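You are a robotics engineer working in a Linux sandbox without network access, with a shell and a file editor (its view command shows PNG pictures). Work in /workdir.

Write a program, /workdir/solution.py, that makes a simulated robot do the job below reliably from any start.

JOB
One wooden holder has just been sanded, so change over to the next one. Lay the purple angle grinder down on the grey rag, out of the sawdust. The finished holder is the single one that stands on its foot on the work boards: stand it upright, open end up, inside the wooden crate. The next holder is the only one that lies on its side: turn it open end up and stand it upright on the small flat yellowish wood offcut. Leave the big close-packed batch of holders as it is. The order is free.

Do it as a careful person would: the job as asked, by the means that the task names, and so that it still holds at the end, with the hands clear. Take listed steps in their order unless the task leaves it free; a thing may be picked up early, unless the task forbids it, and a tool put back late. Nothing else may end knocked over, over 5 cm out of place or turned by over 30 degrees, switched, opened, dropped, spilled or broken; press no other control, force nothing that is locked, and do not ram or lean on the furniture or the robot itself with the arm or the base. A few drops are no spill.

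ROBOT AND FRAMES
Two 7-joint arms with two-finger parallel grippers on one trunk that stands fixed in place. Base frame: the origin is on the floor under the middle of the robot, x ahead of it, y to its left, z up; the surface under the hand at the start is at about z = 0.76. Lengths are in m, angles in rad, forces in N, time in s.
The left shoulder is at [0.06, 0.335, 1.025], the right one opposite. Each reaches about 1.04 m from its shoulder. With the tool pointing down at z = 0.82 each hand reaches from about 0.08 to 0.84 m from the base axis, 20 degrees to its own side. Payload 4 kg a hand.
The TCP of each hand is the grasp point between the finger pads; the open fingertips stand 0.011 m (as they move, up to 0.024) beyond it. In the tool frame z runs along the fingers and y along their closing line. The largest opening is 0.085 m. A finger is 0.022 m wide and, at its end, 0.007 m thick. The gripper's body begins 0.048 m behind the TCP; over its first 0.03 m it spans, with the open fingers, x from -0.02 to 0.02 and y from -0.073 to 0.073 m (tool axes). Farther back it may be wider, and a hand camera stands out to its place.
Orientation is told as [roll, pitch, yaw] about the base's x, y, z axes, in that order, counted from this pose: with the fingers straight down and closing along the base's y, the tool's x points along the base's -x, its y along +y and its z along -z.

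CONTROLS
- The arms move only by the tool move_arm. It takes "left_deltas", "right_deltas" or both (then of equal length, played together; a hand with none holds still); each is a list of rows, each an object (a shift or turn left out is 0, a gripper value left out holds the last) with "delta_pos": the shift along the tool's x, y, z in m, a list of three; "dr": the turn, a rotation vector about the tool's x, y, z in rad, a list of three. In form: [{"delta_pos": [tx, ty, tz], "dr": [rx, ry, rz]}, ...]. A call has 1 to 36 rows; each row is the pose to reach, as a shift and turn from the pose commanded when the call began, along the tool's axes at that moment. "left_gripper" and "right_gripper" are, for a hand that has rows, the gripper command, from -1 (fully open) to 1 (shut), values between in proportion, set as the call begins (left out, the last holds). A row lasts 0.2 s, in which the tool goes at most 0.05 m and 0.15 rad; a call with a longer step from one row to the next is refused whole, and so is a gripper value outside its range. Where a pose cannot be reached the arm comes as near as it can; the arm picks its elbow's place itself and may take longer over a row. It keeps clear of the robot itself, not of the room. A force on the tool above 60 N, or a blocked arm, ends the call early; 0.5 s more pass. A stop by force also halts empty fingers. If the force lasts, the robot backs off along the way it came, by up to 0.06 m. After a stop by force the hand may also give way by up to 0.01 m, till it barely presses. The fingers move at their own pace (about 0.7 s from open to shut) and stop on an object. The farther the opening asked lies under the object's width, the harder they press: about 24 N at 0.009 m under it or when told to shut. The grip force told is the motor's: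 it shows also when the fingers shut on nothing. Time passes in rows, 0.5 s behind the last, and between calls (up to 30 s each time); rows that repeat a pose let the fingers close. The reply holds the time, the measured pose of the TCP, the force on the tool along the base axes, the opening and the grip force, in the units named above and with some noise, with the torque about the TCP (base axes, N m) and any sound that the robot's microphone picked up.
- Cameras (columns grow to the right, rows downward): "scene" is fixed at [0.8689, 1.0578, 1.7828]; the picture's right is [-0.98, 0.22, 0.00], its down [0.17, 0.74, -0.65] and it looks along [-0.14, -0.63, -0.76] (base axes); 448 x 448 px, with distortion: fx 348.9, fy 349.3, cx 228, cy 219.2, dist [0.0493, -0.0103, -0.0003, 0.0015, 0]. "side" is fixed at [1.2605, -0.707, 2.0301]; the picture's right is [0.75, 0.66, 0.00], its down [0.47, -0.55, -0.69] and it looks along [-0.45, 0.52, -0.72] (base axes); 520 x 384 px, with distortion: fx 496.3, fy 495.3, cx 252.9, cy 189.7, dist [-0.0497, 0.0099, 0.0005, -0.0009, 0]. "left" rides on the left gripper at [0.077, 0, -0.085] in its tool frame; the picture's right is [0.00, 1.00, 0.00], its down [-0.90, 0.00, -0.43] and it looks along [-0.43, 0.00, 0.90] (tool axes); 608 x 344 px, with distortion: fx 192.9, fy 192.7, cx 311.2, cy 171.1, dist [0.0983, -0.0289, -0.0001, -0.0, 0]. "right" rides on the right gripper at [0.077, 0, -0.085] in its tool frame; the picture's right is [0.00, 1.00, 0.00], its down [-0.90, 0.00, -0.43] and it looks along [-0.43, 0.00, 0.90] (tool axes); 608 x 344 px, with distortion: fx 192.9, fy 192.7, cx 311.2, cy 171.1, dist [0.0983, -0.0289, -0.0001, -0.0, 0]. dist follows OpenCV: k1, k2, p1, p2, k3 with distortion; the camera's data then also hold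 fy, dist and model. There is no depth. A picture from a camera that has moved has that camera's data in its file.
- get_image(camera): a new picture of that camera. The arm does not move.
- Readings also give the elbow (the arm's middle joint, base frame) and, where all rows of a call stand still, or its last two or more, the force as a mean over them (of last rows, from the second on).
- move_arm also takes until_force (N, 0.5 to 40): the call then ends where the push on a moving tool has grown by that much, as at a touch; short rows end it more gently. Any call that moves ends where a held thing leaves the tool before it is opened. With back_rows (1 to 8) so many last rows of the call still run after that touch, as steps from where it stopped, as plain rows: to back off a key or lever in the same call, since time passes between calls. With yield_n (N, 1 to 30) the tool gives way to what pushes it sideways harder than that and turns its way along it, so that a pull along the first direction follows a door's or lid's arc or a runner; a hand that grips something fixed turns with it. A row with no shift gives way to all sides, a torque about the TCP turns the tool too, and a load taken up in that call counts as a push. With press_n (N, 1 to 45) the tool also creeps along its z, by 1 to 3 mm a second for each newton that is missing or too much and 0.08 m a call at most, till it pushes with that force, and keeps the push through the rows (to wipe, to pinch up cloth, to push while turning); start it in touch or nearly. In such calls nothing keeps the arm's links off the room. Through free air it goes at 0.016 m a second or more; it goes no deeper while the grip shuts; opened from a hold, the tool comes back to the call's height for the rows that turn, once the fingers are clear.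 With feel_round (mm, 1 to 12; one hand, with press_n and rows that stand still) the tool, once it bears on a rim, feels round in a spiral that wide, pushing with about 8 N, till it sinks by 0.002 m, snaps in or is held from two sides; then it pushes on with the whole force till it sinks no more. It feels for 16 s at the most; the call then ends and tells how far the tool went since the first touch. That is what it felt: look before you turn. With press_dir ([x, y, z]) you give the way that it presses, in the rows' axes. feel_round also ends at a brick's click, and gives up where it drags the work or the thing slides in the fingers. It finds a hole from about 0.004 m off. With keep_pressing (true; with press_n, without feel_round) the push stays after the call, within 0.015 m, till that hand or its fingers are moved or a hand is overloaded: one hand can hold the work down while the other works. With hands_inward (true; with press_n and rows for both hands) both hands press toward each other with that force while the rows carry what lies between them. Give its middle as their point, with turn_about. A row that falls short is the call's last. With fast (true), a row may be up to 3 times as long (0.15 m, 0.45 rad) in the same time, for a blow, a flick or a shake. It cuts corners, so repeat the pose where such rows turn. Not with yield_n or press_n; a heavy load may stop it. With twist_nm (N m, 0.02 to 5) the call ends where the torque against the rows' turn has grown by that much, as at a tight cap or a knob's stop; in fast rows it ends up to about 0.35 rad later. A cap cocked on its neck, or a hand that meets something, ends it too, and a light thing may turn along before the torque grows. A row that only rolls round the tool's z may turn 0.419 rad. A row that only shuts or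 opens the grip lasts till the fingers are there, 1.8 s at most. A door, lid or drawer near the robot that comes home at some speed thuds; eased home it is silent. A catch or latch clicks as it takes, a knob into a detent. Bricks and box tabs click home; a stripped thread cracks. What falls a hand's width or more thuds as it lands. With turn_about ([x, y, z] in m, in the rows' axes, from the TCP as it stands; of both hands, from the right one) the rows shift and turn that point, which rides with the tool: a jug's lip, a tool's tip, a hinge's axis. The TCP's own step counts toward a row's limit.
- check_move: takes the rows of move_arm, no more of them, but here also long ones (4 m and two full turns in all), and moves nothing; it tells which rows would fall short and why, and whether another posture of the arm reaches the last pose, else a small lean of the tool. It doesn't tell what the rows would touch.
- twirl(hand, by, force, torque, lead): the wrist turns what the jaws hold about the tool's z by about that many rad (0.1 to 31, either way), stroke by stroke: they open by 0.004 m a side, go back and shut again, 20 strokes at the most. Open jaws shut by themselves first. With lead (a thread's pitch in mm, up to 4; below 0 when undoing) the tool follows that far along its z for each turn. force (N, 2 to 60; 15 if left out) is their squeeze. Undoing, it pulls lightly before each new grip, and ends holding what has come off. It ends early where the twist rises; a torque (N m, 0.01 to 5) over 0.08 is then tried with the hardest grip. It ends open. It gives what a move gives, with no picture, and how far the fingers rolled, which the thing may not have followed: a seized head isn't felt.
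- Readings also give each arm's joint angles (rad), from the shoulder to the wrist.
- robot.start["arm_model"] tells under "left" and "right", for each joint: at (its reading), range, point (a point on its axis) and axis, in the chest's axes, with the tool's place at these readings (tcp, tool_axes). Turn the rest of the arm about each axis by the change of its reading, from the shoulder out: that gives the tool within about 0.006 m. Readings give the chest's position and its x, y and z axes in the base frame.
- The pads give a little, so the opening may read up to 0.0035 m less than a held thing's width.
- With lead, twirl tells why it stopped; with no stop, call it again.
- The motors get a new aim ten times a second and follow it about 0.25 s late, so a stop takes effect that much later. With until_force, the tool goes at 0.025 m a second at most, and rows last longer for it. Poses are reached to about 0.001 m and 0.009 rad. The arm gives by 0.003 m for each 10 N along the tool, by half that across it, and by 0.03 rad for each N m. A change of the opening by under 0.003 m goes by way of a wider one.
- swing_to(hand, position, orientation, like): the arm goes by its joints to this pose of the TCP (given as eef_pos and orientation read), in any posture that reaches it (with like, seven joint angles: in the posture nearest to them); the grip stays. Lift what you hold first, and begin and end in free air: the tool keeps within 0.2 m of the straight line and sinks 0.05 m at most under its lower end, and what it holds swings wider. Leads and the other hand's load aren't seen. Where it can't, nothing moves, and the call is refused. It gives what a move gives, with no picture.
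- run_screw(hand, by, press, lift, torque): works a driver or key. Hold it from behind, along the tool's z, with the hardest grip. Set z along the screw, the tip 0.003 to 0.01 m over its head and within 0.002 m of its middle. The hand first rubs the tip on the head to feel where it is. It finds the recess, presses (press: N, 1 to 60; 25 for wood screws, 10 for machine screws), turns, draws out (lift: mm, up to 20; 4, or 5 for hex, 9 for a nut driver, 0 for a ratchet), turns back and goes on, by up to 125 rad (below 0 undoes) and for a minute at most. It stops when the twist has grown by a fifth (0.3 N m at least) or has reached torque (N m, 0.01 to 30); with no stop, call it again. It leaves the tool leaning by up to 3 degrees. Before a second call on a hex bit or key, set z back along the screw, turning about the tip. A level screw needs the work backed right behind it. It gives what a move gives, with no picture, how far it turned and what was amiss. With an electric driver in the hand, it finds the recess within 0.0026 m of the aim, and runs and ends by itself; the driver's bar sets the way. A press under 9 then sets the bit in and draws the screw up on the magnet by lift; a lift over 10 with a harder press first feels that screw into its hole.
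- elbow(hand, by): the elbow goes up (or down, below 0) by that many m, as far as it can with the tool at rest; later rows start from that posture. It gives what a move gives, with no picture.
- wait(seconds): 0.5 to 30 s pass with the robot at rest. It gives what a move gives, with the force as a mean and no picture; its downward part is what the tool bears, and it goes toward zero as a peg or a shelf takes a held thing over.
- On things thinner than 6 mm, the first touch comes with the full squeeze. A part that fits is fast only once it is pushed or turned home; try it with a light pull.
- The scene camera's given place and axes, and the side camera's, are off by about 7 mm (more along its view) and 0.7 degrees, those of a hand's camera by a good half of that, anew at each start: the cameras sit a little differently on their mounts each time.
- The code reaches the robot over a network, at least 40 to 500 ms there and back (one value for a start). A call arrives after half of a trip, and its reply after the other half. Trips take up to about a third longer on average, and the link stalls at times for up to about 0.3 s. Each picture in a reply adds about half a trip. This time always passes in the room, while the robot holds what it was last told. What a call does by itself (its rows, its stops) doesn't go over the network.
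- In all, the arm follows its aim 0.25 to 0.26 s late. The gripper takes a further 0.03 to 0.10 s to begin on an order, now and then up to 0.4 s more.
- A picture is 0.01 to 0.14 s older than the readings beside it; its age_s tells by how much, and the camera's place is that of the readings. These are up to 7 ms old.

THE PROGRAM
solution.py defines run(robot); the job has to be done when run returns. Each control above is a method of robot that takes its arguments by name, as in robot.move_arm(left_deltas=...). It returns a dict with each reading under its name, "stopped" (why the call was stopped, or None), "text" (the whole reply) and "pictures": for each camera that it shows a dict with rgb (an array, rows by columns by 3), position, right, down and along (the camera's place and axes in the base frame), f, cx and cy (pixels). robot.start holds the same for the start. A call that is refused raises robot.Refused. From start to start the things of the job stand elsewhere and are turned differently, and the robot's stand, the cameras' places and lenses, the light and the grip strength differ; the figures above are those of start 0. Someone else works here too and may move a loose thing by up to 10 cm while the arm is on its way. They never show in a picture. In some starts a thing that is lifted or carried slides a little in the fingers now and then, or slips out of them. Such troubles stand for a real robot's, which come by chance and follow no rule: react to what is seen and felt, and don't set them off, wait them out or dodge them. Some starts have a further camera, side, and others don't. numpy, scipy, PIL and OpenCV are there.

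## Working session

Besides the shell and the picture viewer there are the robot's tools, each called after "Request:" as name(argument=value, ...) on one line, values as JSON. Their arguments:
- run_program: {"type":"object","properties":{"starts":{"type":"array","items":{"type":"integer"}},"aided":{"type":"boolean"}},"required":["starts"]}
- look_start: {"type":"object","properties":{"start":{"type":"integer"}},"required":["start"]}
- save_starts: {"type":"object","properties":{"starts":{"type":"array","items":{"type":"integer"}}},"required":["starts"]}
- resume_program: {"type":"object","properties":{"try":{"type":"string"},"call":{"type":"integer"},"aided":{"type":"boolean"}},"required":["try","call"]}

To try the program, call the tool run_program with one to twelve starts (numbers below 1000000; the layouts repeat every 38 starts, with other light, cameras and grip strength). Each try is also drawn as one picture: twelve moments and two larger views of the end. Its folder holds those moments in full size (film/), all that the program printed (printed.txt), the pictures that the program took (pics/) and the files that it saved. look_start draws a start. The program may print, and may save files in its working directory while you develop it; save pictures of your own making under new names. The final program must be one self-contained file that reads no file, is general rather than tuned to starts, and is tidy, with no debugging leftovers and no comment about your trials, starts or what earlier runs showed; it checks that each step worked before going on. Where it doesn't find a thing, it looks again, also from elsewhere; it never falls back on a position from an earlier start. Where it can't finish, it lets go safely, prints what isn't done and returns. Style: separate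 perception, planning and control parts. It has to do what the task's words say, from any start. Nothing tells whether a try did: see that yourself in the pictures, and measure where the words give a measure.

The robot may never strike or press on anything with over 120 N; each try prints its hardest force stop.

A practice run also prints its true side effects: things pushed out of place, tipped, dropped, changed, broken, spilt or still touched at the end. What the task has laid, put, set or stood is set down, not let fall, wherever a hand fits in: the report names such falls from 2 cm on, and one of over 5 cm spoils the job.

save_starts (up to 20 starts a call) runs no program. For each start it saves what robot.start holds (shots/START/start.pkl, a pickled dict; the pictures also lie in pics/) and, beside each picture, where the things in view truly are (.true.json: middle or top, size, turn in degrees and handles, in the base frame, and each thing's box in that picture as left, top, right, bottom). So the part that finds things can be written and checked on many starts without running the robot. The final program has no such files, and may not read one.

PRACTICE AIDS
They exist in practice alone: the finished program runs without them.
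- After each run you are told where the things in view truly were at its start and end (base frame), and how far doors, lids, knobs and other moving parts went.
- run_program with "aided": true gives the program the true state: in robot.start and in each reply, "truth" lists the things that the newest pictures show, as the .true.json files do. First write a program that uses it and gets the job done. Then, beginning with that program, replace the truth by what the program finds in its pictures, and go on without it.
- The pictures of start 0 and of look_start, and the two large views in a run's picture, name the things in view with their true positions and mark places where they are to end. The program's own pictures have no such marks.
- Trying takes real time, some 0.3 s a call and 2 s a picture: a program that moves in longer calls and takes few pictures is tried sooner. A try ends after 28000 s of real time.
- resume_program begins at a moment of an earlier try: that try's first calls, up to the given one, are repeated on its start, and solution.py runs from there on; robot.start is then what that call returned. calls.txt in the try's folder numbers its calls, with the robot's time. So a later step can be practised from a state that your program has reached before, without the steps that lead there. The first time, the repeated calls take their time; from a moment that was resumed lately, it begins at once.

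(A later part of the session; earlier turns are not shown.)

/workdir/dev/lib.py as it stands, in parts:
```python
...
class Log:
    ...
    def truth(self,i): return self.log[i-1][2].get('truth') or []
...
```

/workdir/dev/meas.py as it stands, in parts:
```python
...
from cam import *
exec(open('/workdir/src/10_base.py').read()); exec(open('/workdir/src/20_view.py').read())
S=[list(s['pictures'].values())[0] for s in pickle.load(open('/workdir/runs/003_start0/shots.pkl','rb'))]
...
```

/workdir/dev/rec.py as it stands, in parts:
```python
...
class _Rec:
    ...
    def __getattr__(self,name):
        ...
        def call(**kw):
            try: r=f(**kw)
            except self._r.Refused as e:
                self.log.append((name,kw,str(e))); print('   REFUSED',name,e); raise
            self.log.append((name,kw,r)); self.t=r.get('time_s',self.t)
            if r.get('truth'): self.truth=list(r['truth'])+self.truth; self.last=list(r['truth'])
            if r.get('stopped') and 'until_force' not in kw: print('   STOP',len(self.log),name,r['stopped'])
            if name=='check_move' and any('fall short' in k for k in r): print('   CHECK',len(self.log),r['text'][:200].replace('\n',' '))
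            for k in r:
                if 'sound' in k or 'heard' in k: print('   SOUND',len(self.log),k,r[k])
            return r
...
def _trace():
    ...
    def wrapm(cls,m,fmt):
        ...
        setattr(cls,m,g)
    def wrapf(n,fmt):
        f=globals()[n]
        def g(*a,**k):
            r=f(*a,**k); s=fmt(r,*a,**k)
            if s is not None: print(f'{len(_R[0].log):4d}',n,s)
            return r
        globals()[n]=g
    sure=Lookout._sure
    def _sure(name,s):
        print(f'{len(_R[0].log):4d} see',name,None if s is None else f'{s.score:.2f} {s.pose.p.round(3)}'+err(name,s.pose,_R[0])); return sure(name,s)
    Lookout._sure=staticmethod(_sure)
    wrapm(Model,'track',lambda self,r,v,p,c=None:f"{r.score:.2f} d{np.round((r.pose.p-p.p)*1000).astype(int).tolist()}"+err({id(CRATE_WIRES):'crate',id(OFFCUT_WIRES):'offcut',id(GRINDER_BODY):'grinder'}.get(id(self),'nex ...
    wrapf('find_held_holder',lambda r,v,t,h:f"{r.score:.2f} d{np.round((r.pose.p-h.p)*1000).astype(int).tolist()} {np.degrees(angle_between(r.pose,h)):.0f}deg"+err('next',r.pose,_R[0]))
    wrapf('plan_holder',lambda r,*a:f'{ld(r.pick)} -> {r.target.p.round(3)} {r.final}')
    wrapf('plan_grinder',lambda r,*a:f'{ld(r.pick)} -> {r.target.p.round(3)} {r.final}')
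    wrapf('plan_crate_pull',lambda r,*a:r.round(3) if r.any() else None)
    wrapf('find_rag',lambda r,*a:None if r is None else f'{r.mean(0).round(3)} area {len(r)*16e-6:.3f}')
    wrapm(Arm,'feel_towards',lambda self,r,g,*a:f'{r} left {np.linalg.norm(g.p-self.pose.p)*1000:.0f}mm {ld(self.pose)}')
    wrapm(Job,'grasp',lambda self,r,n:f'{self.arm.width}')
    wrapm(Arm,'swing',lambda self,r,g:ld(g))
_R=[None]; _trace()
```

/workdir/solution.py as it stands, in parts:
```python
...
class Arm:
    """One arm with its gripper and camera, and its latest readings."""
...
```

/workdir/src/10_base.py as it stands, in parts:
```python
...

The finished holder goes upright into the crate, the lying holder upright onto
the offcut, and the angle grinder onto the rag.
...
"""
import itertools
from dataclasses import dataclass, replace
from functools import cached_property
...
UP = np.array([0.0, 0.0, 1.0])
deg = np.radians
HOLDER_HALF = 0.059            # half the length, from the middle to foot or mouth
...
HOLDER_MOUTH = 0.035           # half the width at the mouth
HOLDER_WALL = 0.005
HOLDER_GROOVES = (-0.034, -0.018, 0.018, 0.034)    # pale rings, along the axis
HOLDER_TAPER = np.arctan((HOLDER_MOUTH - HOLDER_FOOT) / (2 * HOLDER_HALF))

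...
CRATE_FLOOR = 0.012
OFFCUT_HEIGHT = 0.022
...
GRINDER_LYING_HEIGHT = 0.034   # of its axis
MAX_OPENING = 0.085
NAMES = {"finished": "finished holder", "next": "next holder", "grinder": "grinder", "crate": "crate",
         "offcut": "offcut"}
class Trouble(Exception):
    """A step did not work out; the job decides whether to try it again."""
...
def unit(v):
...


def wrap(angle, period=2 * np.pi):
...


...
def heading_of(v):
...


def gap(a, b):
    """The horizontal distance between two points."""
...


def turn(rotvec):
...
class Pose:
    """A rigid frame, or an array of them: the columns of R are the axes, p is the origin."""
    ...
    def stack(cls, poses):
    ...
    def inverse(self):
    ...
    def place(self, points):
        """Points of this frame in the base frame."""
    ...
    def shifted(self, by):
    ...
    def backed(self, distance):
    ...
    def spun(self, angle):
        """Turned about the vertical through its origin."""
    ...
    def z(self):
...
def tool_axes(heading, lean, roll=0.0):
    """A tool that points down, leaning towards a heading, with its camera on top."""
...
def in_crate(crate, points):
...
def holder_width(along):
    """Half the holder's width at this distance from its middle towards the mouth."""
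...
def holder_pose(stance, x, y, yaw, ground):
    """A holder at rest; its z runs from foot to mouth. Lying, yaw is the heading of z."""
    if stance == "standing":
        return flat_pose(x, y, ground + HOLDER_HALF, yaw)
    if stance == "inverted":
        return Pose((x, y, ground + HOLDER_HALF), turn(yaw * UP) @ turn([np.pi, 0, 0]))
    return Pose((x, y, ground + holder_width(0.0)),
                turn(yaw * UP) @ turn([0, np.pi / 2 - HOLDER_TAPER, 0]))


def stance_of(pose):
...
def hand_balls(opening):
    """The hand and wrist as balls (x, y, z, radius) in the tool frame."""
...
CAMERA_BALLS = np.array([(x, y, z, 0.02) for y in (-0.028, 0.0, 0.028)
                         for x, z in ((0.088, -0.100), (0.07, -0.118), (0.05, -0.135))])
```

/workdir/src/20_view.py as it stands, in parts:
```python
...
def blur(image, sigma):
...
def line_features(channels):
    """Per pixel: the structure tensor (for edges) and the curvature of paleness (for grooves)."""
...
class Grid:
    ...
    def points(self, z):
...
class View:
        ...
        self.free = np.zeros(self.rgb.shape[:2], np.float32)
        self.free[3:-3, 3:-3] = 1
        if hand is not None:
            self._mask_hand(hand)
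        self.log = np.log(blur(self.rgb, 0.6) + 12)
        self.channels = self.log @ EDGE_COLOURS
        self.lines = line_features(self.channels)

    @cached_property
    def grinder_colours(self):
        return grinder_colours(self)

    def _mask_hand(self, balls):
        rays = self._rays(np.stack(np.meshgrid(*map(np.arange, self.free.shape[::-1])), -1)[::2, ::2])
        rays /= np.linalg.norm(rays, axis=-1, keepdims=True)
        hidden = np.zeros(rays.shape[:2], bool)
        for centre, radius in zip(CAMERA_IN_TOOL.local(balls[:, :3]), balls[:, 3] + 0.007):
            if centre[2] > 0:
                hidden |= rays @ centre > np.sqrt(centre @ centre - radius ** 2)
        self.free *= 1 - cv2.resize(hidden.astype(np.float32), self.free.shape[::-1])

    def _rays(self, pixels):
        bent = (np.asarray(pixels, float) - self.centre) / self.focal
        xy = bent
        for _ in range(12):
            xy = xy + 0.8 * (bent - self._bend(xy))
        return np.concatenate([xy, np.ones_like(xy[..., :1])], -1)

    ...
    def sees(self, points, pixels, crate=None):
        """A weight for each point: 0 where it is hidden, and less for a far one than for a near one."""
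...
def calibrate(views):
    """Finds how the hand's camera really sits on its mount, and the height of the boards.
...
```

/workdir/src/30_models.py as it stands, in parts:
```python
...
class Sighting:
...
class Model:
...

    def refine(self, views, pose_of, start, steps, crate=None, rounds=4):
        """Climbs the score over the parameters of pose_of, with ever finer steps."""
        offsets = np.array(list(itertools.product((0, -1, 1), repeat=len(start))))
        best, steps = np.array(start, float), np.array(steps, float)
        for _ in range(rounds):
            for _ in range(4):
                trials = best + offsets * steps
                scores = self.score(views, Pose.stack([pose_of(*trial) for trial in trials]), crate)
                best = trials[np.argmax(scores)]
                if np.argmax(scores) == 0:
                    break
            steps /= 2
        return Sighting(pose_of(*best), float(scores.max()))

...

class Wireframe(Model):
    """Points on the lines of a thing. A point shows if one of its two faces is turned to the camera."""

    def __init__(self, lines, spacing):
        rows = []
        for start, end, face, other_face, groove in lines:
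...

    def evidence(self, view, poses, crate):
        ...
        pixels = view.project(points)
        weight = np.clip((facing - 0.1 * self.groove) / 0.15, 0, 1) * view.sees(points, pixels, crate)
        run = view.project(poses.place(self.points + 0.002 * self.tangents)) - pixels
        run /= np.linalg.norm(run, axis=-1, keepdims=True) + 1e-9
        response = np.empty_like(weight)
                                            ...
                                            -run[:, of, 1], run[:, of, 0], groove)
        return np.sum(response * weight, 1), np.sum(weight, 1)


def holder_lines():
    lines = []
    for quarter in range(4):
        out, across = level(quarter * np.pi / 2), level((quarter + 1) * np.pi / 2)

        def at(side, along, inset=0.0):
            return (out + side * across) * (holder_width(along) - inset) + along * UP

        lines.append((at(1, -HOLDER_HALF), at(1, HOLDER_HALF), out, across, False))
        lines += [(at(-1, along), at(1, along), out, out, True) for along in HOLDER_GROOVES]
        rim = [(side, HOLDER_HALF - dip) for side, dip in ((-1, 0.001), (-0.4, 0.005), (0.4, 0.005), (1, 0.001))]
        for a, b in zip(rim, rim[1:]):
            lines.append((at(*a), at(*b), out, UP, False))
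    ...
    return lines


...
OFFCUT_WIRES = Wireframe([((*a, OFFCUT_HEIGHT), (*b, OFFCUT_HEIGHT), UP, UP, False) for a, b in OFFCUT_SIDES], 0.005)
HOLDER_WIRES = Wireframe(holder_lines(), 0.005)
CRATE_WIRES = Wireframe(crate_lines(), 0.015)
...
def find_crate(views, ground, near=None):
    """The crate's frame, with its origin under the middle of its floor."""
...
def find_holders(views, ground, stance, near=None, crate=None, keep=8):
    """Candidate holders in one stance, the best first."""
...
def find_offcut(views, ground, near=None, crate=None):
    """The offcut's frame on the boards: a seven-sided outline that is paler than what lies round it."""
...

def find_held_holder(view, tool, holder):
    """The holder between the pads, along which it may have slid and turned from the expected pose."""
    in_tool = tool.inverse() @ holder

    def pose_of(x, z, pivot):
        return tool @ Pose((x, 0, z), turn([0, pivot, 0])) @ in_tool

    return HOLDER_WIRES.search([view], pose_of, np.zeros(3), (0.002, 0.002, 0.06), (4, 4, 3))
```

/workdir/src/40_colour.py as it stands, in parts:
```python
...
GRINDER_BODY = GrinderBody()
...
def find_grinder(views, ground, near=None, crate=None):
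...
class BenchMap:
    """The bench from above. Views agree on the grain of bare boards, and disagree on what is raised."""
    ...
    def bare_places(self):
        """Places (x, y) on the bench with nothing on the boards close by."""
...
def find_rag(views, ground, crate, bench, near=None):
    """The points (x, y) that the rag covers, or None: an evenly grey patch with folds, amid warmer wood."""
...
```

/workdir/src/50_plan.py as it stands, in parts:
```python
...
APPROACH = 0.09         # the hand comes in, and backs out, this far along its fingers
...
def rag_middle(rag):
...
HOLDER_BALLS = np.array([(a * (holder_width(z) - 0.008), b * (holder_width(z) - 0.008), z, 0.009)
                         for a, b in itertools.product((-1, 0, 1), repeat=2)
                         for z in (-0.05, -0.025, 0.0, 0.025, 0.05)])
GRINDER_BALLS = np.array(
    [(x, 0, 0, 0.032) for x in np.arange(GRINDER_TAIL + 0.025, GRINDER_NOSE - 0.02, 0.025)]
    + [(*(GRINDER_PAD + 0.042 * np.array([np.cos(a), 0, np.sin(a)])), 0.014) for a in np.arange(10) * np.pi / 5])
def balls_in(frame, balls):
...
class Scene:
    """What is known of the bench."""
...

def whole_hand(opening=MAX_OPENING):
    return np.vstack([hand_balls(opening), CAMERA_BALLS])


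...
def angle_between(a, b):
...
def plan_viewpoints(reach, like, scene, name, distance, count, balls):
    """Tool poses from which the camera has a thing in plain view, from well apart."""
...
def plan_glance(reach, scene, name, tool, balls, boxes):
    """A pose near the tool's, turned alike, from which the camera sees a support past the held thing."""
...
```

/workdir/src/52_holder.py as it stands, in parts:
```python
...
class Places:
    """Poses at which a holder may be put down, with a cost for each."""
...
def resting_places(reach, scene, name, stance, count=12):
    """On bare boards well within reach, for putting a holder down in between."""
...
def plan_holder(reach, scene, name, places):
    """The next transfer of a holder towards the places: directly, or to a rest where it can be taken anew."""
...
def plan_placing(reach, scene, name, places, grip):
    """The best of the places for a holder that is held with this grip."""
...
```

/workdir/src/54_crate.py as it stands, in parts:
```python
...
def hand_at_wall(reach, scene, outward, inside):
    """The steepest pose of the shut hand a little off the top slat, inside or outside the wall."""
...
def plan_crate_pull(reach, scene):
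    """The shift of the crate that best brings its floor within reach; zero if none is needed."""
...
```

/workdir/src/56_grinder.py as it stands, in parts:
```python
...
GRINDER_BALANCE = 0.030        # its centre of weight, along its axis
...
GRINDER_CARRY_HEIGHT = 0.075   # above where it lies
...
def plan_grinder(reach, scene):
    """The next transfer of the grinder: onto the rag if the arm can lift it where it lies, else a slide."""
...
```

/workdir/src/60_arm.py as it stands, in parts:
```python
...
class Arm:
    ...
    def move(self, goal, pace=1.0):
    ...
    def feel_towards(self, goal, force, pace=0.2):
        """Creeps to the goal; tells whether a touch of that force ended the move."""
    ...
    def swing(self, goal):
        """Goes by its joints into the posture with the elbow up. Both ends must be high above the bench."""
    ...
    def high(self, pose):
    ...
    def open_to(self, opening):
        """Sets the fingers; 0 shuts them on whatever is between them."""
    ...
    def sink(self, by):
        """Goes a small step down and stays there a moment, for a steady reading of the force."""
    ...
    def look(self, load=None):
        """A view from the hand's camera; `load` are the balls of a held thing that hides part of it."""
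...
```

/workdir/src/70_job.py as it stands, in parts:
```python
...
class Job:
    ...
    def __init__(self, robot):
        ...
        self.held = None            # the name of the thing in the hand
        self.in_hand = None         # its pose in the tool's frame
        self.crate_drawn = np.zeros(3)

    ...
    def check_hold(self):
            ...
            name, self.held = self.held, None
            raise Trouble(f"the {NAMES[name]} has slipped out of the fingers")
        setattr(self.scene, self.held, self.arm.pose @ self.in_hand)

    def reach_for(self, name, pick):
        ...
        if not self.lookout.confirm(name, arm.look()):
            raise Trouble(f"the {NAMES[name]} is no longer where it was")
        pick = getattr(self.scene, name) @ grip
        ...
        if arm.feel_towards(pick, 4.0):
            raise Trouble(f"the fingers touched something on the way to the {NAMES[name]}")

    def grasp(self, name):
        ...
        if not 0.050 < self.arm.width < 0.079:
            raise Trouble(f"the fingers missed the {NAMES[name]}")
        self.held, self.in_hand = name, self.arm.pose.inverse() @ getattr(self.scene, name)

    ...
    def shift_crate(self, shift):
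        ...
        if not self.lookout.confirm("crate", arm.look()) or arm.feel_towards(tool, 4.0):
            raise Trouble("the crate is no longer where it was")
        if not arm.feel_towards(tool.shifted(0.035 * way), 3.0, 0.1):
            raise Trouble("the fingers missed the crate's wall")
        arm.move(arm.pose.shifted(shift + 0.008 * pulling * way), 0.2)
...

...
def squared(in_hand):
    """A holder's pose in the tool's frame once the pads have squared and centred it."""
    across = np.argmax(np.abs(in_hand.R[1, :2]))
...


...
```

View /workdir/pics/sheet.png

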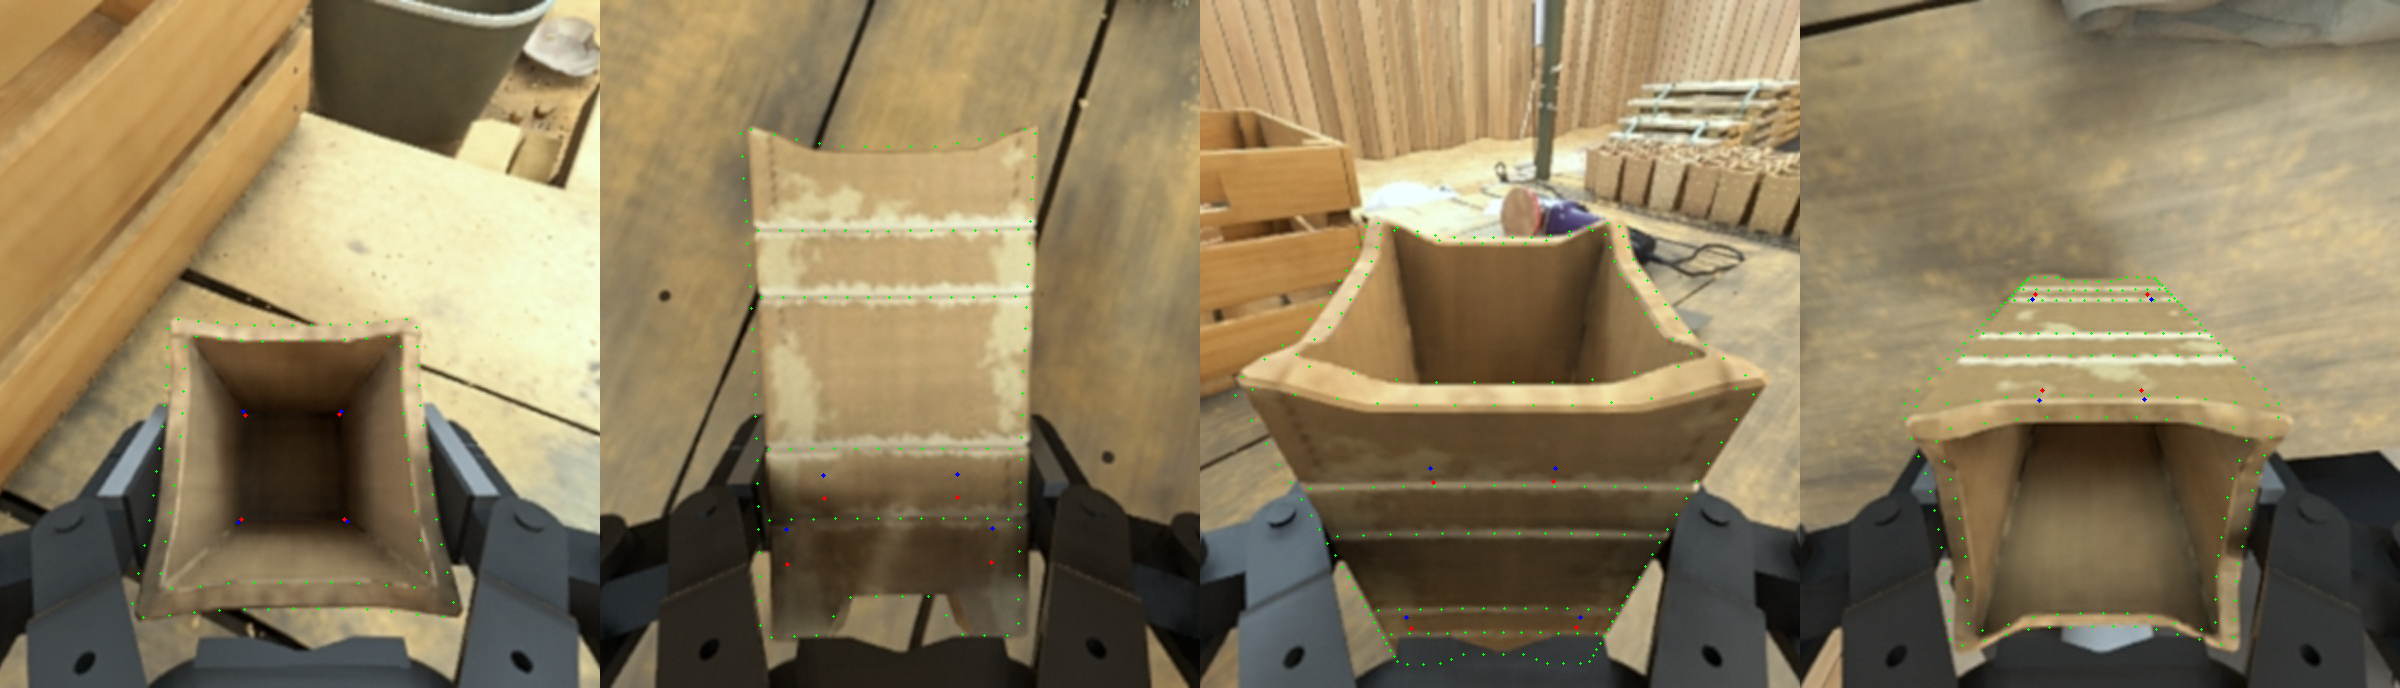

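```bash
cd /workdir; python3 - <<'E'
s=open('src/10_base.py').read()
s=s.replace("HOLDER_WALL = 0.005\n","HOLDER_WALL = 0.005\nHOLDER_FLOOR = -0.044          # the inner floor, along the axis\n")
open('src/10_base.py','w').write(s)

s=open('src/20_view.py').read()
s=s.replace('''    @cached_property
    def grinder_colours(self):''','''    @cached_property
    def coarse(self):
        """The same view at half the resolution, in which lines are found from farther off."""
        view = copy.copy(self)
        view.free, view.channels = (cv2.resize(image, None, fx=0.5, fy=0.5, interpolation=cv2.INTER_AREA)
                                    for image in (self.free, blur(self.channels, 1.0)))
        view.focal, view.centre = self.focal / 2, (self.centre - 0.5) / 2
        view.lines = line_features(view.channels)
        return view

    @cached_property
    def grinder_colours(self):''')
open('src/20_view.py','w').write(s)
s=open('src/10_base.py').read().replace("import itertools\n","import copy\nimport itertools\n"); open('src/10_base.py','w').write(s)

s=open('src/30_models.py').read()
s=s.replace('''        weight = np.clip((facing - 0.1 * self.groove) / 0.15, 0, 1) * view.sees(points, pixels, crate)
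''','''        weight = np.clip((facing - 0.1 * self.groove) / 0.15, 0, 1) * view.sees(points, pixels, crate)
        weight *= self.unhidden(sight)
''')
s=s.replace('''        return np.sum(response * weight, 1), np.sum(weight, 1)

''','''        return np.sum(response * weight, 1), np.sum(weight, 1)

    def unhidden(self, sight):
        """Which points the thing itself does not hide, given the lines of sight in its frame."""
        return 1.0


class HolderWireframe(Wireframe):
    def unhidden(self, sight):
        below_rim = HOLDER_HALF - 0.005 - self.points[:, 2]
        within = (below_rim > 0.004) & (np.abs(self.points[:, :2]).max(1) < holder_width(self.points[:, 2]) - 0.002)
        at_rim = self.points[:, :2] + sight[..., :2] * (below_rim / np.maximum(sight[..., 2], 1e-6))[..., None]
        return ~within | (np.abs(at_rim).max(-1) < HOLDER_MOUTH - HOLDER_WALL)

''')
s=s.replace('''        rim = [(side, HOLDER_HALF - dip) for side, dip in ((-1, 0.001), (-0.4, 0.005), (0.4, 0.005), (1, 0.001))]''','''        floor = [at(side, HOLDER_FLOOR, HOLDER_WALL) for side in (-1, 1)]
        lines += [(*floor, UP, UP, False), (floor[1], at(1, HOLDER_HALF - 0.01, HOLDER_WALL), UP, UP, False)]
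        rim = [(side, HOLDER_HALF - dip) for side, dip in ((-1, 0.0), (-0.4, 0.006), (0.4, 0.006), (1, 0.0))]''')
s=s.replace("HOLDER_WIRES = Wireframe(","HOLDER_WIRES = HolderWireframe(")
a=s.index("    def refine(self"); b=s.index("class Wireframe(Model)")
s=s[:a]+'''    def climb(self, views, pose_of, start, steps, crate=None, rounds=4):
        """Climbs the score over the parameters of pose_of, with ever finer steps."""
        offsets = np.array(list(itertools.product((0, -1, 1), repeat=len(start))))
        best, steps = np.array(start, float), np.array(steps, float)
        for _ in range(rounds):
            for _ in range(4):
                trials = best + offsets * steps
                scores = self.score(views, Pose.stack([pose_of(*trial) for trial in trials]), crate)
                best = trials[np.argmax(scores)]
                if np.argmax(scores) == 0:
                    break
            steps /= 2
        return best, float(scores.max())

    def refine(self, views, pose_of, start, steps, crate=None, rounds=4):
        best, score = self.climb(views, pose_of, start, steps, crate, rounds)
        return Sighting(pose_of(*best), score)

    def lattice(self, views, pose_of, steps, counts, crate=None):
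        """Parameters so many steps to either side of zero, the best scoring first."""
        trials = np.array(list(itertools.product(*(range(-n, n + 1) for n in counts)))) * steps
        scores = np.concatenate([self.score(views, Pose.stack([pose_of(*trial) for trial in part]), crate)
                                 for part in np.array_split(trials, 1 + len(trials) // 300)])
        return trials[np.argsort(-scores)]

    def track(self, views, pose, crate=None):
        """The thing, if it still rests within a few millimetres and degrees of this pose."""
        def pose_of(x, y, spin):
            return pose.spun(spin).shifted((x, y, 0))

        steps = np.array([0.002, 0.002, 0.02 if self is CRATE_WIRES else 0.06])
        return self.refine(views, pose_of, self.lattice(views, pose_of, steps, (4, 4, 2), crate)[0], steps / 2, crate, 3)


'''+s[b:]
a=s.index("def find_held_holder")
s=s[:a]+'''def find_held_holder(view, tool, holder):
    """The holder between the pads, along which it may have slid and turned from the expected pose."""
    in_tool = tool.inverse() @ holder

    def pose_of(x, z, pivot, y=0.0):
        return tool @ Pose((x, y, z), turn([0, pivot, 0])) @ in_tool

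    def fitted(start):
        steps = np.array([0.002, 0.002, 0.04, 0.001])
        rough, score = HOLDER_WIRES.climb([view.coarse], pose_of, [*start, 0.0], steps, rounds=2)
        fine = HOLDER_WIRES.refine([view], pose_of, rough, steps / 4, rounds=2)
        return Sighting(fine.pose, (score + fine.score) / 2)

    unmoved = fitted(np.zeros(3))
    moved = max(map(fitted, HOLDER_WIRES.lattice([view.coarse], pose_of, (0.004, 0.004, 0.1), (6, 6, 7))[:3]),
                key=lambda sighting: sighting.score)
    return moved if moved.score > 1.1 * unmoved.score else unmoved
'''
open('src/30_models.py','w').write(s)
E
cat > src/70_look.py <<'E'


# =============================================================================
# Looking about: the camera is taken to where the scene needs checking
# =============================================================================

# Tool places (x, y, z, heading, lean, roll; degrees) from which the left hand's camera covers the bench.
SURVEY = [(0.42, 0.50, 1.14, -40, 20, 0), (0.40, 0.65, 1.12, 40, 20, 0), (0.55, 0.85, 1.12, 20, 35, 0),
          (0.72, 0.65, 1.20, 10, 50, 0), (0.72, 0.35, 1.20, 35, 45, 0), (0.82, 0.22, 1.12, -10, 50, 0),
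          (0.70, -0.02, 1.10, -5, 40, -30), (0.52, 0.18, 1.12, -50, 25, 0)]
SECOND_SURVEY = [(0.45, 0.30, 1.15, 0, 20, 0), (0.70, 0.10, 1.15, -30, 40, 0), (0.90, 0.35, 1.15, 0, 60, 0),
                 (0.85, 0.70, 1.18, 25, 60, 0), (0.62, 0.75, 1.15, 60, 35, 0), (0.48, 0.55, 1.15, 10, 20, 0)]

MODELS = {"crate": CRATE_WIRES, "offcut": OFFCUT_WIRES, "finished": HOLDER_WIRES, "next": HOLDER_WIRES,
          "grinder": GRINDER_BODY}
LEAST_SCORE = {"crate": 0.25, "offcut": 0.35, "finished": 0.27, "next": 0.27, "grinder": 0.25}
VIEW_DISTANCE = {"crate": 0.30, "offcut": 0.28, "finished": 0.30, "next": 0.30, "grinder": 0.30, "rag": 0.34}


def trusted(name, sighting):
    if sighting is None or sighting.score < LEAST_SCORE[name]:
        raise Trouble(f"the {NAMES[name]} is not seen")
    return sighting.pose


class Lookout:
    """Keeps the scene up to date. `load` are the balls of a thing in the hand, if there is one."""

    def __init__(self, arm):
        self.arm = arm
        self.scene = None
        self.bench = None
        self.held = None

    def _view_from(self, tool, load=None):
        boxes = [] if self.scene is None else self.scene.boxes(self.held)
        self.arm.travel(tool, whole_hand(self.arm.width, load), boxes)
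        return self.arm.look(load)

    def _views_from(self, tools, load=None):
        views = []
        for tool in tools:
            try:
                views.append(self._view_from(tool, load))
            except Trouble:
                continue
        return views or [self.arm.look(load)]

    def _tour(self, places, load=None):
        return self._views_from([Pose(place[:3], tool_axes(*deg(place[3:]))) for place in places], load)

    def _close_views(self, name, load=None):
        arm = self.arm
        return self._views_from(plan_viewpoints(arm.reach, arm.joints, self.scene, name, VIEW_DISTANCE[name], 3,
                                                whole_hand(arm.width, load)), load)

    def survey(self):
        views = self._tour(SURVEY)
        try:
            self._first_scene(views)
        except Trouble:
            self._first_scene(views + self._tour(SECOND_SURVEY))

    def _first_scene(self, views):
        self.arm.mount, ground = calibrate(views)
        crate = trusted("crate", find_crate(views, ground))
        self.bench = BenchMap(views, ground, crate)
        rag = find_rag(views, ground, crate, self.bench)
        if rag is None:
            raise Trouble("the rag is not seen")
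        holders = [trusted(name, next((sighting for sighting in find_holders(views, ground, stance, crate=crate)
                                       if not in_crate(crate, sighting.pose.p)), None))
                   for name, stance in (("finished", "standing"), ("next", "lying"))]
        self.scene = Scene(ground, crate, *holders, trusted("offcut", find_offcut(views, ground, crate=crate)),
                           trusted("grinder", find_grinder(views, ground, crate=crate)), rag,
                           self.bench.bare_places())

    def _find(self, name, views, near):
        scene = self.scene
        if name == "crate":
            return find_crate(views, scene.ground, near)
        if name == "offcut":
            return find_offcut(views, scene.ground, near, scene.crate)
        if name == "grinder":
            return find_grinder(views, scene.ground, near, scene.crate)
        other = scene.next if name == "finished" else scene.finished
        found = [sighting for rise, stances in ((0.0, STANCES), (CRATE_FLOOR, STANCES), (OFFCUT_HEIGHT, STANCES[:1]))
                 if rise != CRATE_FLOOR or near is None or gap(near, scene.crate.p) < 0.35
                 for stance in stances
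                 for sighting in find_holders(views, scene.ground + rise, stance, near, scene.crate, 4)
                 if in_crate(scene.crate, sighting.pose.p) == (rise == CRATE_FLOOR)
                 and gap(sighting.pose.p, other.p) > 0.05]
        return max(found, key=lambda sighting: sighting.score, default=None)

    def locate(self, name, load=None):
        """Looks for a thing where it was last, then all over the bench."""
        views = self._close_views(name, load)
        try:
            pose = trusted(name, self._find(name, views, getattr(self.scene, name).p))
        except Trouble:
            pose = trusted(name, self._find(name, views + self._tour(SECOND_SURVEY, load), None))
        setattr(self.scene, name, pose)

    def confirm(self, name, load=None):
        """Whether a picture from here shows a thing where it was, to a few millimetres; notes where exactly."""
        crate = None if name == "crate" else self.scene.crate
        sighting = MODELS[name].track([self.arm.look(load)], getattr(self.scene, name), crate)
        if sighting.score < LEAST_SCORE[name]:
            return False
        if name != "grinder":
            setattr(self.scene, name, sighting.pose)
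        return True

    def locate_rag(self):
        scene = self.scene
        rag = find_rag(self._close_views("rag"), scene.ground, scene.crate, self.bench, rag_middle(scene.rag))
        if rag is None:
            views = self._tour(SURVEY)
            self.bench = BenchMap(views, scene.ground, scene.crate)
            rag = find_rag(views, scene.ground, scene.crate, self.bench)
        if rag is None:
            raise Trouble("the rag is not seen")
        scene.rag = rag
E
cat > src/75_handling.py <<'E'


# =============================================================================
# Handling: taking, carrying and setting down, checked by sight and touch
# =============================================================================

HOVER = 0.030           # a holder is held this high over its place for a last look
HOLDING_WIDTH = 0.045   # fingers that have come closer than this hold nothing


def squared(in_hand):
    """A holder's pose in the tool's frame once the pads have squared and centred it."""
    across = np.argmax(np.abs(in_hand.R[1, :2]))
    axis = np.cross(in_hand.R[:, across] * np.sign(in_hand.R[1, across]), (0, 1, 0))
    sine = max(np.linalg.norm(axis), 1e-9)
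    straightened = Pose(R=turn(axis / sine * np.arcsin(sine))) @ in_hand
    return Pose(straightened.p * (1, 0, 1), straightened.R)


class Handler:
    """The working hand, with what it holds."""

    def __init__(self, arm, lookout):
        self.arm, self.lookout = arm, lookout
        self.in_hand = None     # the held thing's pose in the tool's frame

    @property
    def scene(self):
        return self.lookout.scene

    @property
    def held(self):
        return self.lookout.held

    def load(self):
        if self.held is None:
            return None
        return balls_in(self.in_hand, GRINDER_BALLS if self.held == "grinder" else HOLDER_BALLS)

    def travel(self, goal, then=None, pace=1.0):
        self.arm.travel(self.arm.reach.within(goal), whole_hand(self.arm.width, self.load()),
                        self.scene.boxes(self.held), then, pace)

    def tool_for(self, target):
        return target @ self.in_hand.inverse()

    def still_holds(self):
        """Whether the thing is still between the fingers; notes where it is, or was last."""
        if self.held is not None:
            setattr(self.scene, self.held, self.arm.pose @ self.in_hand)
            if self.arm.width < HOLDING_WIDTH:
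                self.lookout.held = None
        return self.held is not None

    def check_hold(self):
        name = self.held
        if not self.still_holds():
            raise Trouble(f"the {NAMES[name]} has slipped out of the fingers")

    def grasp(self, name, pick):
        """Shuts the fingers on a thing, after a last look at it."""
        arm = self.arm
        grip = getattr(self.scene, name).inverse() @ pick
        self.travel(pick.backed(APPROACH), then=pick)
        if not self.lookout.confirm(name):
            raise Trouble(f"the {NAMES[name]} is no longer where it was")
        pick = getattr(self.scene, name) @ grip
        arm.move(pick.backed(0.07), 0.5)
        if arm.feel_towards(pick, 4.0):
            raise Trouble(f"the fingers touched something on the way to the {NAMES[name]}")
        arm.open_to(0.0)
        if not HOLDING_WIDTH < arm.width < MAX_OPENING - 0.005:
            raise Trouble(f"the fingers missed the {NAMES[name]}")
        self.lookout.held, self.in_hand = name, arm.pose.inverse() @ getattr(self.scene, name)

    def release(self):
        """Opens the fingers and backs out along them."""
        self.still_holds()
        self.arm.open_to(MAX_OPENING)
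        self.lookout.held = None
        self.arm.move(self.arm.pose.backed(APPROACH), 0.4)

    def let_go_safely(self):
        """Frees the hand after trouble. A holder goes onto bare boards, else straight down onto what is below."""
        arm, name = self.arm, self.held
        if self.still_holds() and name != "grinder":
            try:
                stance = "standing" if stance_of(getattr(self.scene, name)) == "standing" else "lying"
                self.put_holder(lambda reach, scene: resting_places(reach, scene, name, stance))
            except Trouble:
                if self.still_holds():
                    arm.feel_towards(arm.pose.shifted((self.scene.ground - arm.pose.p[2]) * UP), 4.0)
                    self.release()
        elif self.still_holds():
            self.lower_grinder()
            self.release()
        if arm.width < MAX_OPENING - 0.003:
            arm.open_to(MAX_OPENING)

    # ---- holders

    def look_at_held_holder(self):
        self.check_hold()
        arm = self.arm
        sighting = find_held_holder(arm.look(), arm.pose, arm.pose @ self.in_hand)
        if sighting.score < 0.18:
            raise Trouble("the holder's seat in the fingers is not seen")
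        self.in_hand = arm.pose.inverse() @ sighting.pose

    def take_holder(self, name, pick):
        self.grasp(name, pick)
        self.in_hand = squared(self.in_hand)
        self.arm.shift(HOVER * UP, 0.4)
        self.look_at_held_holder()

    def put_holder(self, places_of, support=None):
        """Sets the held holder down at the best of the places, after a look at their support."""
        def best_target():
            return plan_placing(self.arm.reach, self.scene, self.held, places_of(self.arm.reach, self.scene),
                                self.in_hand.inverse())

        if support is not None:
            self.look_at_support(support, self.tool_for(best_target()))
        for _ in range(3):
            target, seat = best_target(), self.in_hand
            self.travel(self.tool_for(target.shifted(HOVER * UP)), then=self.tool_for(target), pace=0.6)
            self.look_at_held_holder()
            if angle_between(seat, self.in_hand) < deg(5) and np.linalg.norm(seat.p - self.in_hand.p) < 0.008:
                break
        self.set_down(target)

    def look_at_support(self, support, tool):
        arm = self.arm
        self.travel(plan_glance(arm.reach, self.scene, support, tool, whole_hand(arm.width, self.load()),
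                                self.scene.boxes(self.held)), pace=0.8)
        self.look_at_held_holder()
        if not self.lookout.confirm(support, self.load()):
            self.lookout.locate(support, self.load())
            self.look_at_held_holder()

    def set_down(self, target):
        arm, tool = self.arm, self.tool_for(target)
        arm.move(tool.shifted(0.02 * UP), 0.4)
        touched = arm.feel_towards(tool.shifted(-0.012 * UP), 2.5, 0.08)
        self.check_hold()
        if not touched or arm.pose.p[2] - tool.p[2] > 0.012:
            arm.shift(HOVER * UP, 0.4)
            raise Trouble("the holder did not meet its support where it should")
        self.release()

    # ---- crate

    def shift_crate(self, shift):
        """Slides the crate with the shut fingers, drawing or pushing it by its near wall."""
        arm, scene = self.arm, self.scene
        pulling = shift @ (arm.reach.shoulder - scene.crate.p) > 0
        tool, way = hand_at_wall(arm.reach, scene, shift if pulling else -shift, pulling), unit(shift)
        arm.open_to(0.0)
        self.travel(tool.shifted(0.07 * UP), then=tool)
        if not self.lookout.confirm("crate") or arm.feel_towards(tool, 4.0):
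            raise Trouble("the crate is no longer where it was")
        if not arm.feel_towards(tool.shifted(0.035 * way), 3.0, 0.1):
            raise Trouble("the fingers missed the crate's wall")
        arm.shift(shift + 0.008 * pulling * way, 0.2)
        arm.shift(-0.015 * way, 0.5)
        arm.shift(0.08 * UP, 0.5)
        arm.open_to(MAX_OPENING)

    # ---- grinder

    def slide_grinder(self, target):
        """Slides it along the boards, taking a part of its weight."""
        self.arm.shift((target.p - self.scene.grinder.p) * (1, 1, 0) + 0.003 * UP, 0.3)
        self.check_hold()
        self.lower_grinder()
        self.release()

    def carry_grinder(self, target):
        arm = self.arm
        arm.shift(GRINDER_CARRY_HEIGHT * UP, 0.3)
        self.check_hold()
        arm.move(self.tool_for(target).shifted(GRINDER_CARRY_HEIGHT * UP), 0.5)
        self.check_hold()
        self.lower_grinder()
        self.release()

    def lower_grinder(self):
        """Lowers it until the hand is rid of its weight."""
        arm = self.arm
        lowest = self.scene.ground + GRINDER_LYING_HEIGHT - 0.012
        if arm.pose.p[2] > lowest + 0.035:
            arm.feel_towards(arm.pose.shifted((lowest - arm.pose.p[2]) * UP), 6.0, 0.12)
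        for _ in range(40):
            if arm.force[2] > -1.5 or arm.pose.p[2] < lowest - 0.02:
                break
            arm.sink(np.clip(-arm.force[2] / 3500, 0.002, 0.004))
E
cat > src/80_job.py <<'E'


# =============================================================================
# The job
# =============================================================================

ROUNDS = 3
MOVES_PER_STEP = 7


@dataclass
class Step:
    thing: str
    goal: str
    advance: object     # makes one move towards the goal
    is_done: object


class Job:
    """The steps of the change-over, each carried on until the pictures show it done."""

    def __init__(self, robot):
        self.arm, self.idle_arm = Arm(robot, "left"), Arm(robot, "right")
        self.lookout = Lookout(self.arm)
        self.hand = Handler(self.arm, self.lookout)
        self.crate_drawn = np.zeros(3)
        self.steps = [
            Step("finished", "the finished holder standing in the crate", self.move_finished, self.finished_in_crate),
            Step("crate", "the crate back in its place", self.push_crate_back, self.crate_in_place),
            Step("next", "the next holder standing on the offcut", self.move_next, self.next_on_offcut),
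            Step("grinder", "the grinder lying on the rag", self.move_grinder, self.grinder_on_rag)]

    @property
    def scene(self):
        return self.lookout.scene

    def move_holder(self, name, places_of, support):
        transfer = plan_holder(self.arm.reach, self.scene, name, places_of(self.arm.reach, self.scene))
        self.hand.take_holder(name, transfer.pick)
        if transfer.final:
            self.hand.put_holder(places_of, support)
        else:
            self.hand.put_holder(lambda reach, scene: Places(Pose.stack([transfer.target]), np.zeros(1)))

    def move_crate(self, shift):
        scene, before = self.scene, self.scene.crate
        self.hand.shift_crate(shift)
        scene.crate = before.shifted(shift)
        self.lookout.locate("crate")
        self.crate_drawn += scene.crate.p - before.p
        if in_crate(before, scene.finished.p):
            scene.finished = scene.crate @ before.inverse() @ scene.finished

    def move_finished(self):
        shift = plan_crate_pull(self.arm.reach, self.scene)
        if shift.any():
            self.move_crate(shift)
        self.move_holder("finished", crate_places, "crate")
        self.lookout.locate("finished")

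    def finished_in_crate(self):
        return stance_of(self.scene.finished) == "standing" and in_crate(self.scene.crate, self.scene.finished.p)

    def push_crate_back(self):
        self.move_crate(-self.crate_drawn)

    def crate_in_place(self):
        return np.linalg.norm(self.crate_drawn) < 0.02

    def move_next(self):
        self.move_holder("next", offcut_places, "offcut")
        self.lookout.locate("next")

    def next_on_offcut(self):
        holder = self.scene.next
        return (stance_of(holder) == "standing" and gap(holder.p, self.scene.offcut.p) < 0.015
                and holder.p[2] - HOLDER_HALF > self.scene.ground + OFFCUT_HEIGHT / 2)

    def move_grinder(self):
        self.lookout.locate_rag()
        transfer = plan_grinder(self.arm.reach, self.scene)
        self.hand.grasp("grinder", transfer.pick)
        if transfer.final:
            self.hand.carry_grinder(transfer.target)
        else:
            self.hand.slide_grinder(transfer.target)
        self.lookout.locate("grinder")

    def grinder_on_rag(self):
        return gap(self.scene.grinder.place((GRINDER_BALANCE / 2, 0, 0)), rag_middle(self.scene.rag)) < 0.05

    def work_on(self, step):
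        for _ in range(MOVES_PER_STEP):
            if step.is_done():
                return
            try:
                step.advance()
            except NoPlan as trouble:
                print(f"Putting off {step.goal}: {trouble}.")
                return self.hand.let_go_safely()
            except Trouble as trouble:
                print(f"Trying again for {step.goal}: {trouble}.")
                self.hand.let_go_safely()
                self.lookout.locate(step.thing)

    def run(self):
        for arm in (self.arm, self.idle_arm):
            arm.move(arm.high(arm.pose))
        for arm in (self.idle_arm, self.arm):
            arm.swing(arm.home)
        self.lookout.survey()
        for _ in range(ROUNDS):
            for step in self.steps:
                try:
                    self.work_on(step)
                except Trouble as trouble:
                    print(f"Putting off {step.goal}: {trouble}.")
        self.hand.travel(self.arm.home)
        for step in self.steps:
            if not step.is_done():
                print(f"Not done: {step.goal}.")


def run(robot):
    Job(robot).run()
E
rm src/70_job.py
python3 - <<'E'
s=open('/workdir/src/50_plan.py').read()
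s=s.replace('''def whole_hand(opening=MAX_OPENING):
    return np.vstack([hand_balls(opening), CAMERA_BALLS])''','''def whole_hand(opening=MAX_OPENING, load=None):
    return np.vstack([hand_balls(opening), CAMERA_BALLS] + ([] if load is None else [load]))''')
open('/workdir/src/50_plan.py','w').write(s)
s=open('/workdir/src/10_base.py').read()
s=s.replace("HOLDER_TAPER = ",'STANCES = ("standing", "lying", "inverted")\nHOLDER_TAPER = ',1)
open('/workdir/src/10_base.py','w').write(s)
s=open('/workdir/dev/rec.py').read()
s=s.replace("sure=Lookout._sure","sure=trusted").replace("Lookout._sure=staticmethod(_sure)","globals()['trusted']=_sure").replace("wrapm(Job,'grasp',lambda self,r,n:","wrapm(Handler,'grasp',lambda self,r,n,p:")
s=s.replace("print('   CHECK',len(self.log),r['text'][:200].replace('\\n',' '))","print('   CHECK',len(self.log),r['text'][28:150].replace('\\n',' '))")
s=s.replace("_R=[None]; _trace()","""_R=[None]; _trace()
import builtins as _b
_out=open('trace.txt','w')
def print(*a):
    _b.print(*a,file=_out,flush=True)
    if str(a[0]).startswith(('Putt','Try','Not','   STOP','   REF','   SOU')): _b.print(len(_R[0].log),*a)
""")
open('/workdir/dev/rec.py','w').write(s)
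E
cat > dev/t_held.py <<'E'
exec(open('/workdir/dev/lib.py').read())
def true_held(L,i):
    tool=L.tool(i); T=[t for t in L.truth(i) if t['name'].startswith('rough')]; t=min(T,key=lambda t:np.linalg.norm(t['centre']-tool.p))
    best=None; d=np.array(t['centre'])-tool.p
    for a in deg(np.arange(-180,180,0.5)):
        R=tool.R@turn([0,a,0]); tilt=np.degrees(np.arccos(R[2,2]))
        e=abs(tilt-t['tilt'])+(0 if t['tilt']<30 else 30*abs(wrap(heading_of(R[:,2])-deg(t['yaw']-90)))) 
        if best is None or e<best[0]: best=(e,R)
    return Pose(t['centre'],best[1]),t
if __name__=='__main__':
  L=Log('010_start1'); rng=np.random.default_rng(0)
  for i in (56,61,67,89,93,120,178,186):
    v=L.view(i); P,t=true_held(L,i); tool=L.tool(i); out=[]
    for k in range(3):
        off=Pose((rng.uniform(-.015,.015),0,rng.uniform(-.015,.015)),turn([0,rng.uniform(-.5,.5),0])) if k else Pose()
        t0=time.time(); r=find_held_holder(v,tool,tool@off@tool.inverse()@P)
        out.append(f"{r.score:.2f} {np.round((r.pose.p-P.p)*1000).astype(int)} {np.degrees(np.arccos(r.pose.z[2])):.0f}/{t['tilt']}")
    print(i,' | '.join(out),f'{time.time()-t0:.1f}s')
E
python3 dev/t_held.py; ./build.sh dev/rec.py
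```

```text
56 0.40 [-22 -10  14] 35/0 | 0.40 [-22 -10  14] 35/0 | 0.39 [ 23  12 -15] 22/0 2.3s
61 0.41 [-3 -2  3] 5/1 | 0.41 [-4 -2  3] 5/1 | 0.37 [-19  -3  11] 34/1 2.3s
67 0.42 [-1 -1  2] 1/2 | 0.41 [-3 -1  3] 2/2 | 0.41 [-3 -1  3] 2/2 1.9s
89 0.40 [1 1 1] 90/87 | 0.41 [1 1 0] 89/87 | 0.40 [1 1 1] 89/87 2.1s
93 0.41 [ 1 -1  0] 84/84 | 0.41 [ 1 -1  1] 85/84 | 0.41 [ 1 -1  1] 85/84 1.8s
120 0.57 [-1 -1  0] 1/1 | 0.57 [-1 -1  0] 1/1 | 0.57 [-1 -1  0] 1/1 2.7s
178 0.43 [ 0 -1  1] 1/1 | 0.44 [ 0 -1  1] 1/1 | 0.44 [ 0 -1  1] 0/1 2.3s
186 0.45 [ 1 -2  0] 1/0 | 0.44 [ 1 -2  1] 1/0 | 0.45 [ 1 -2  0] 1/0 2.3s
2134 solution.py
```

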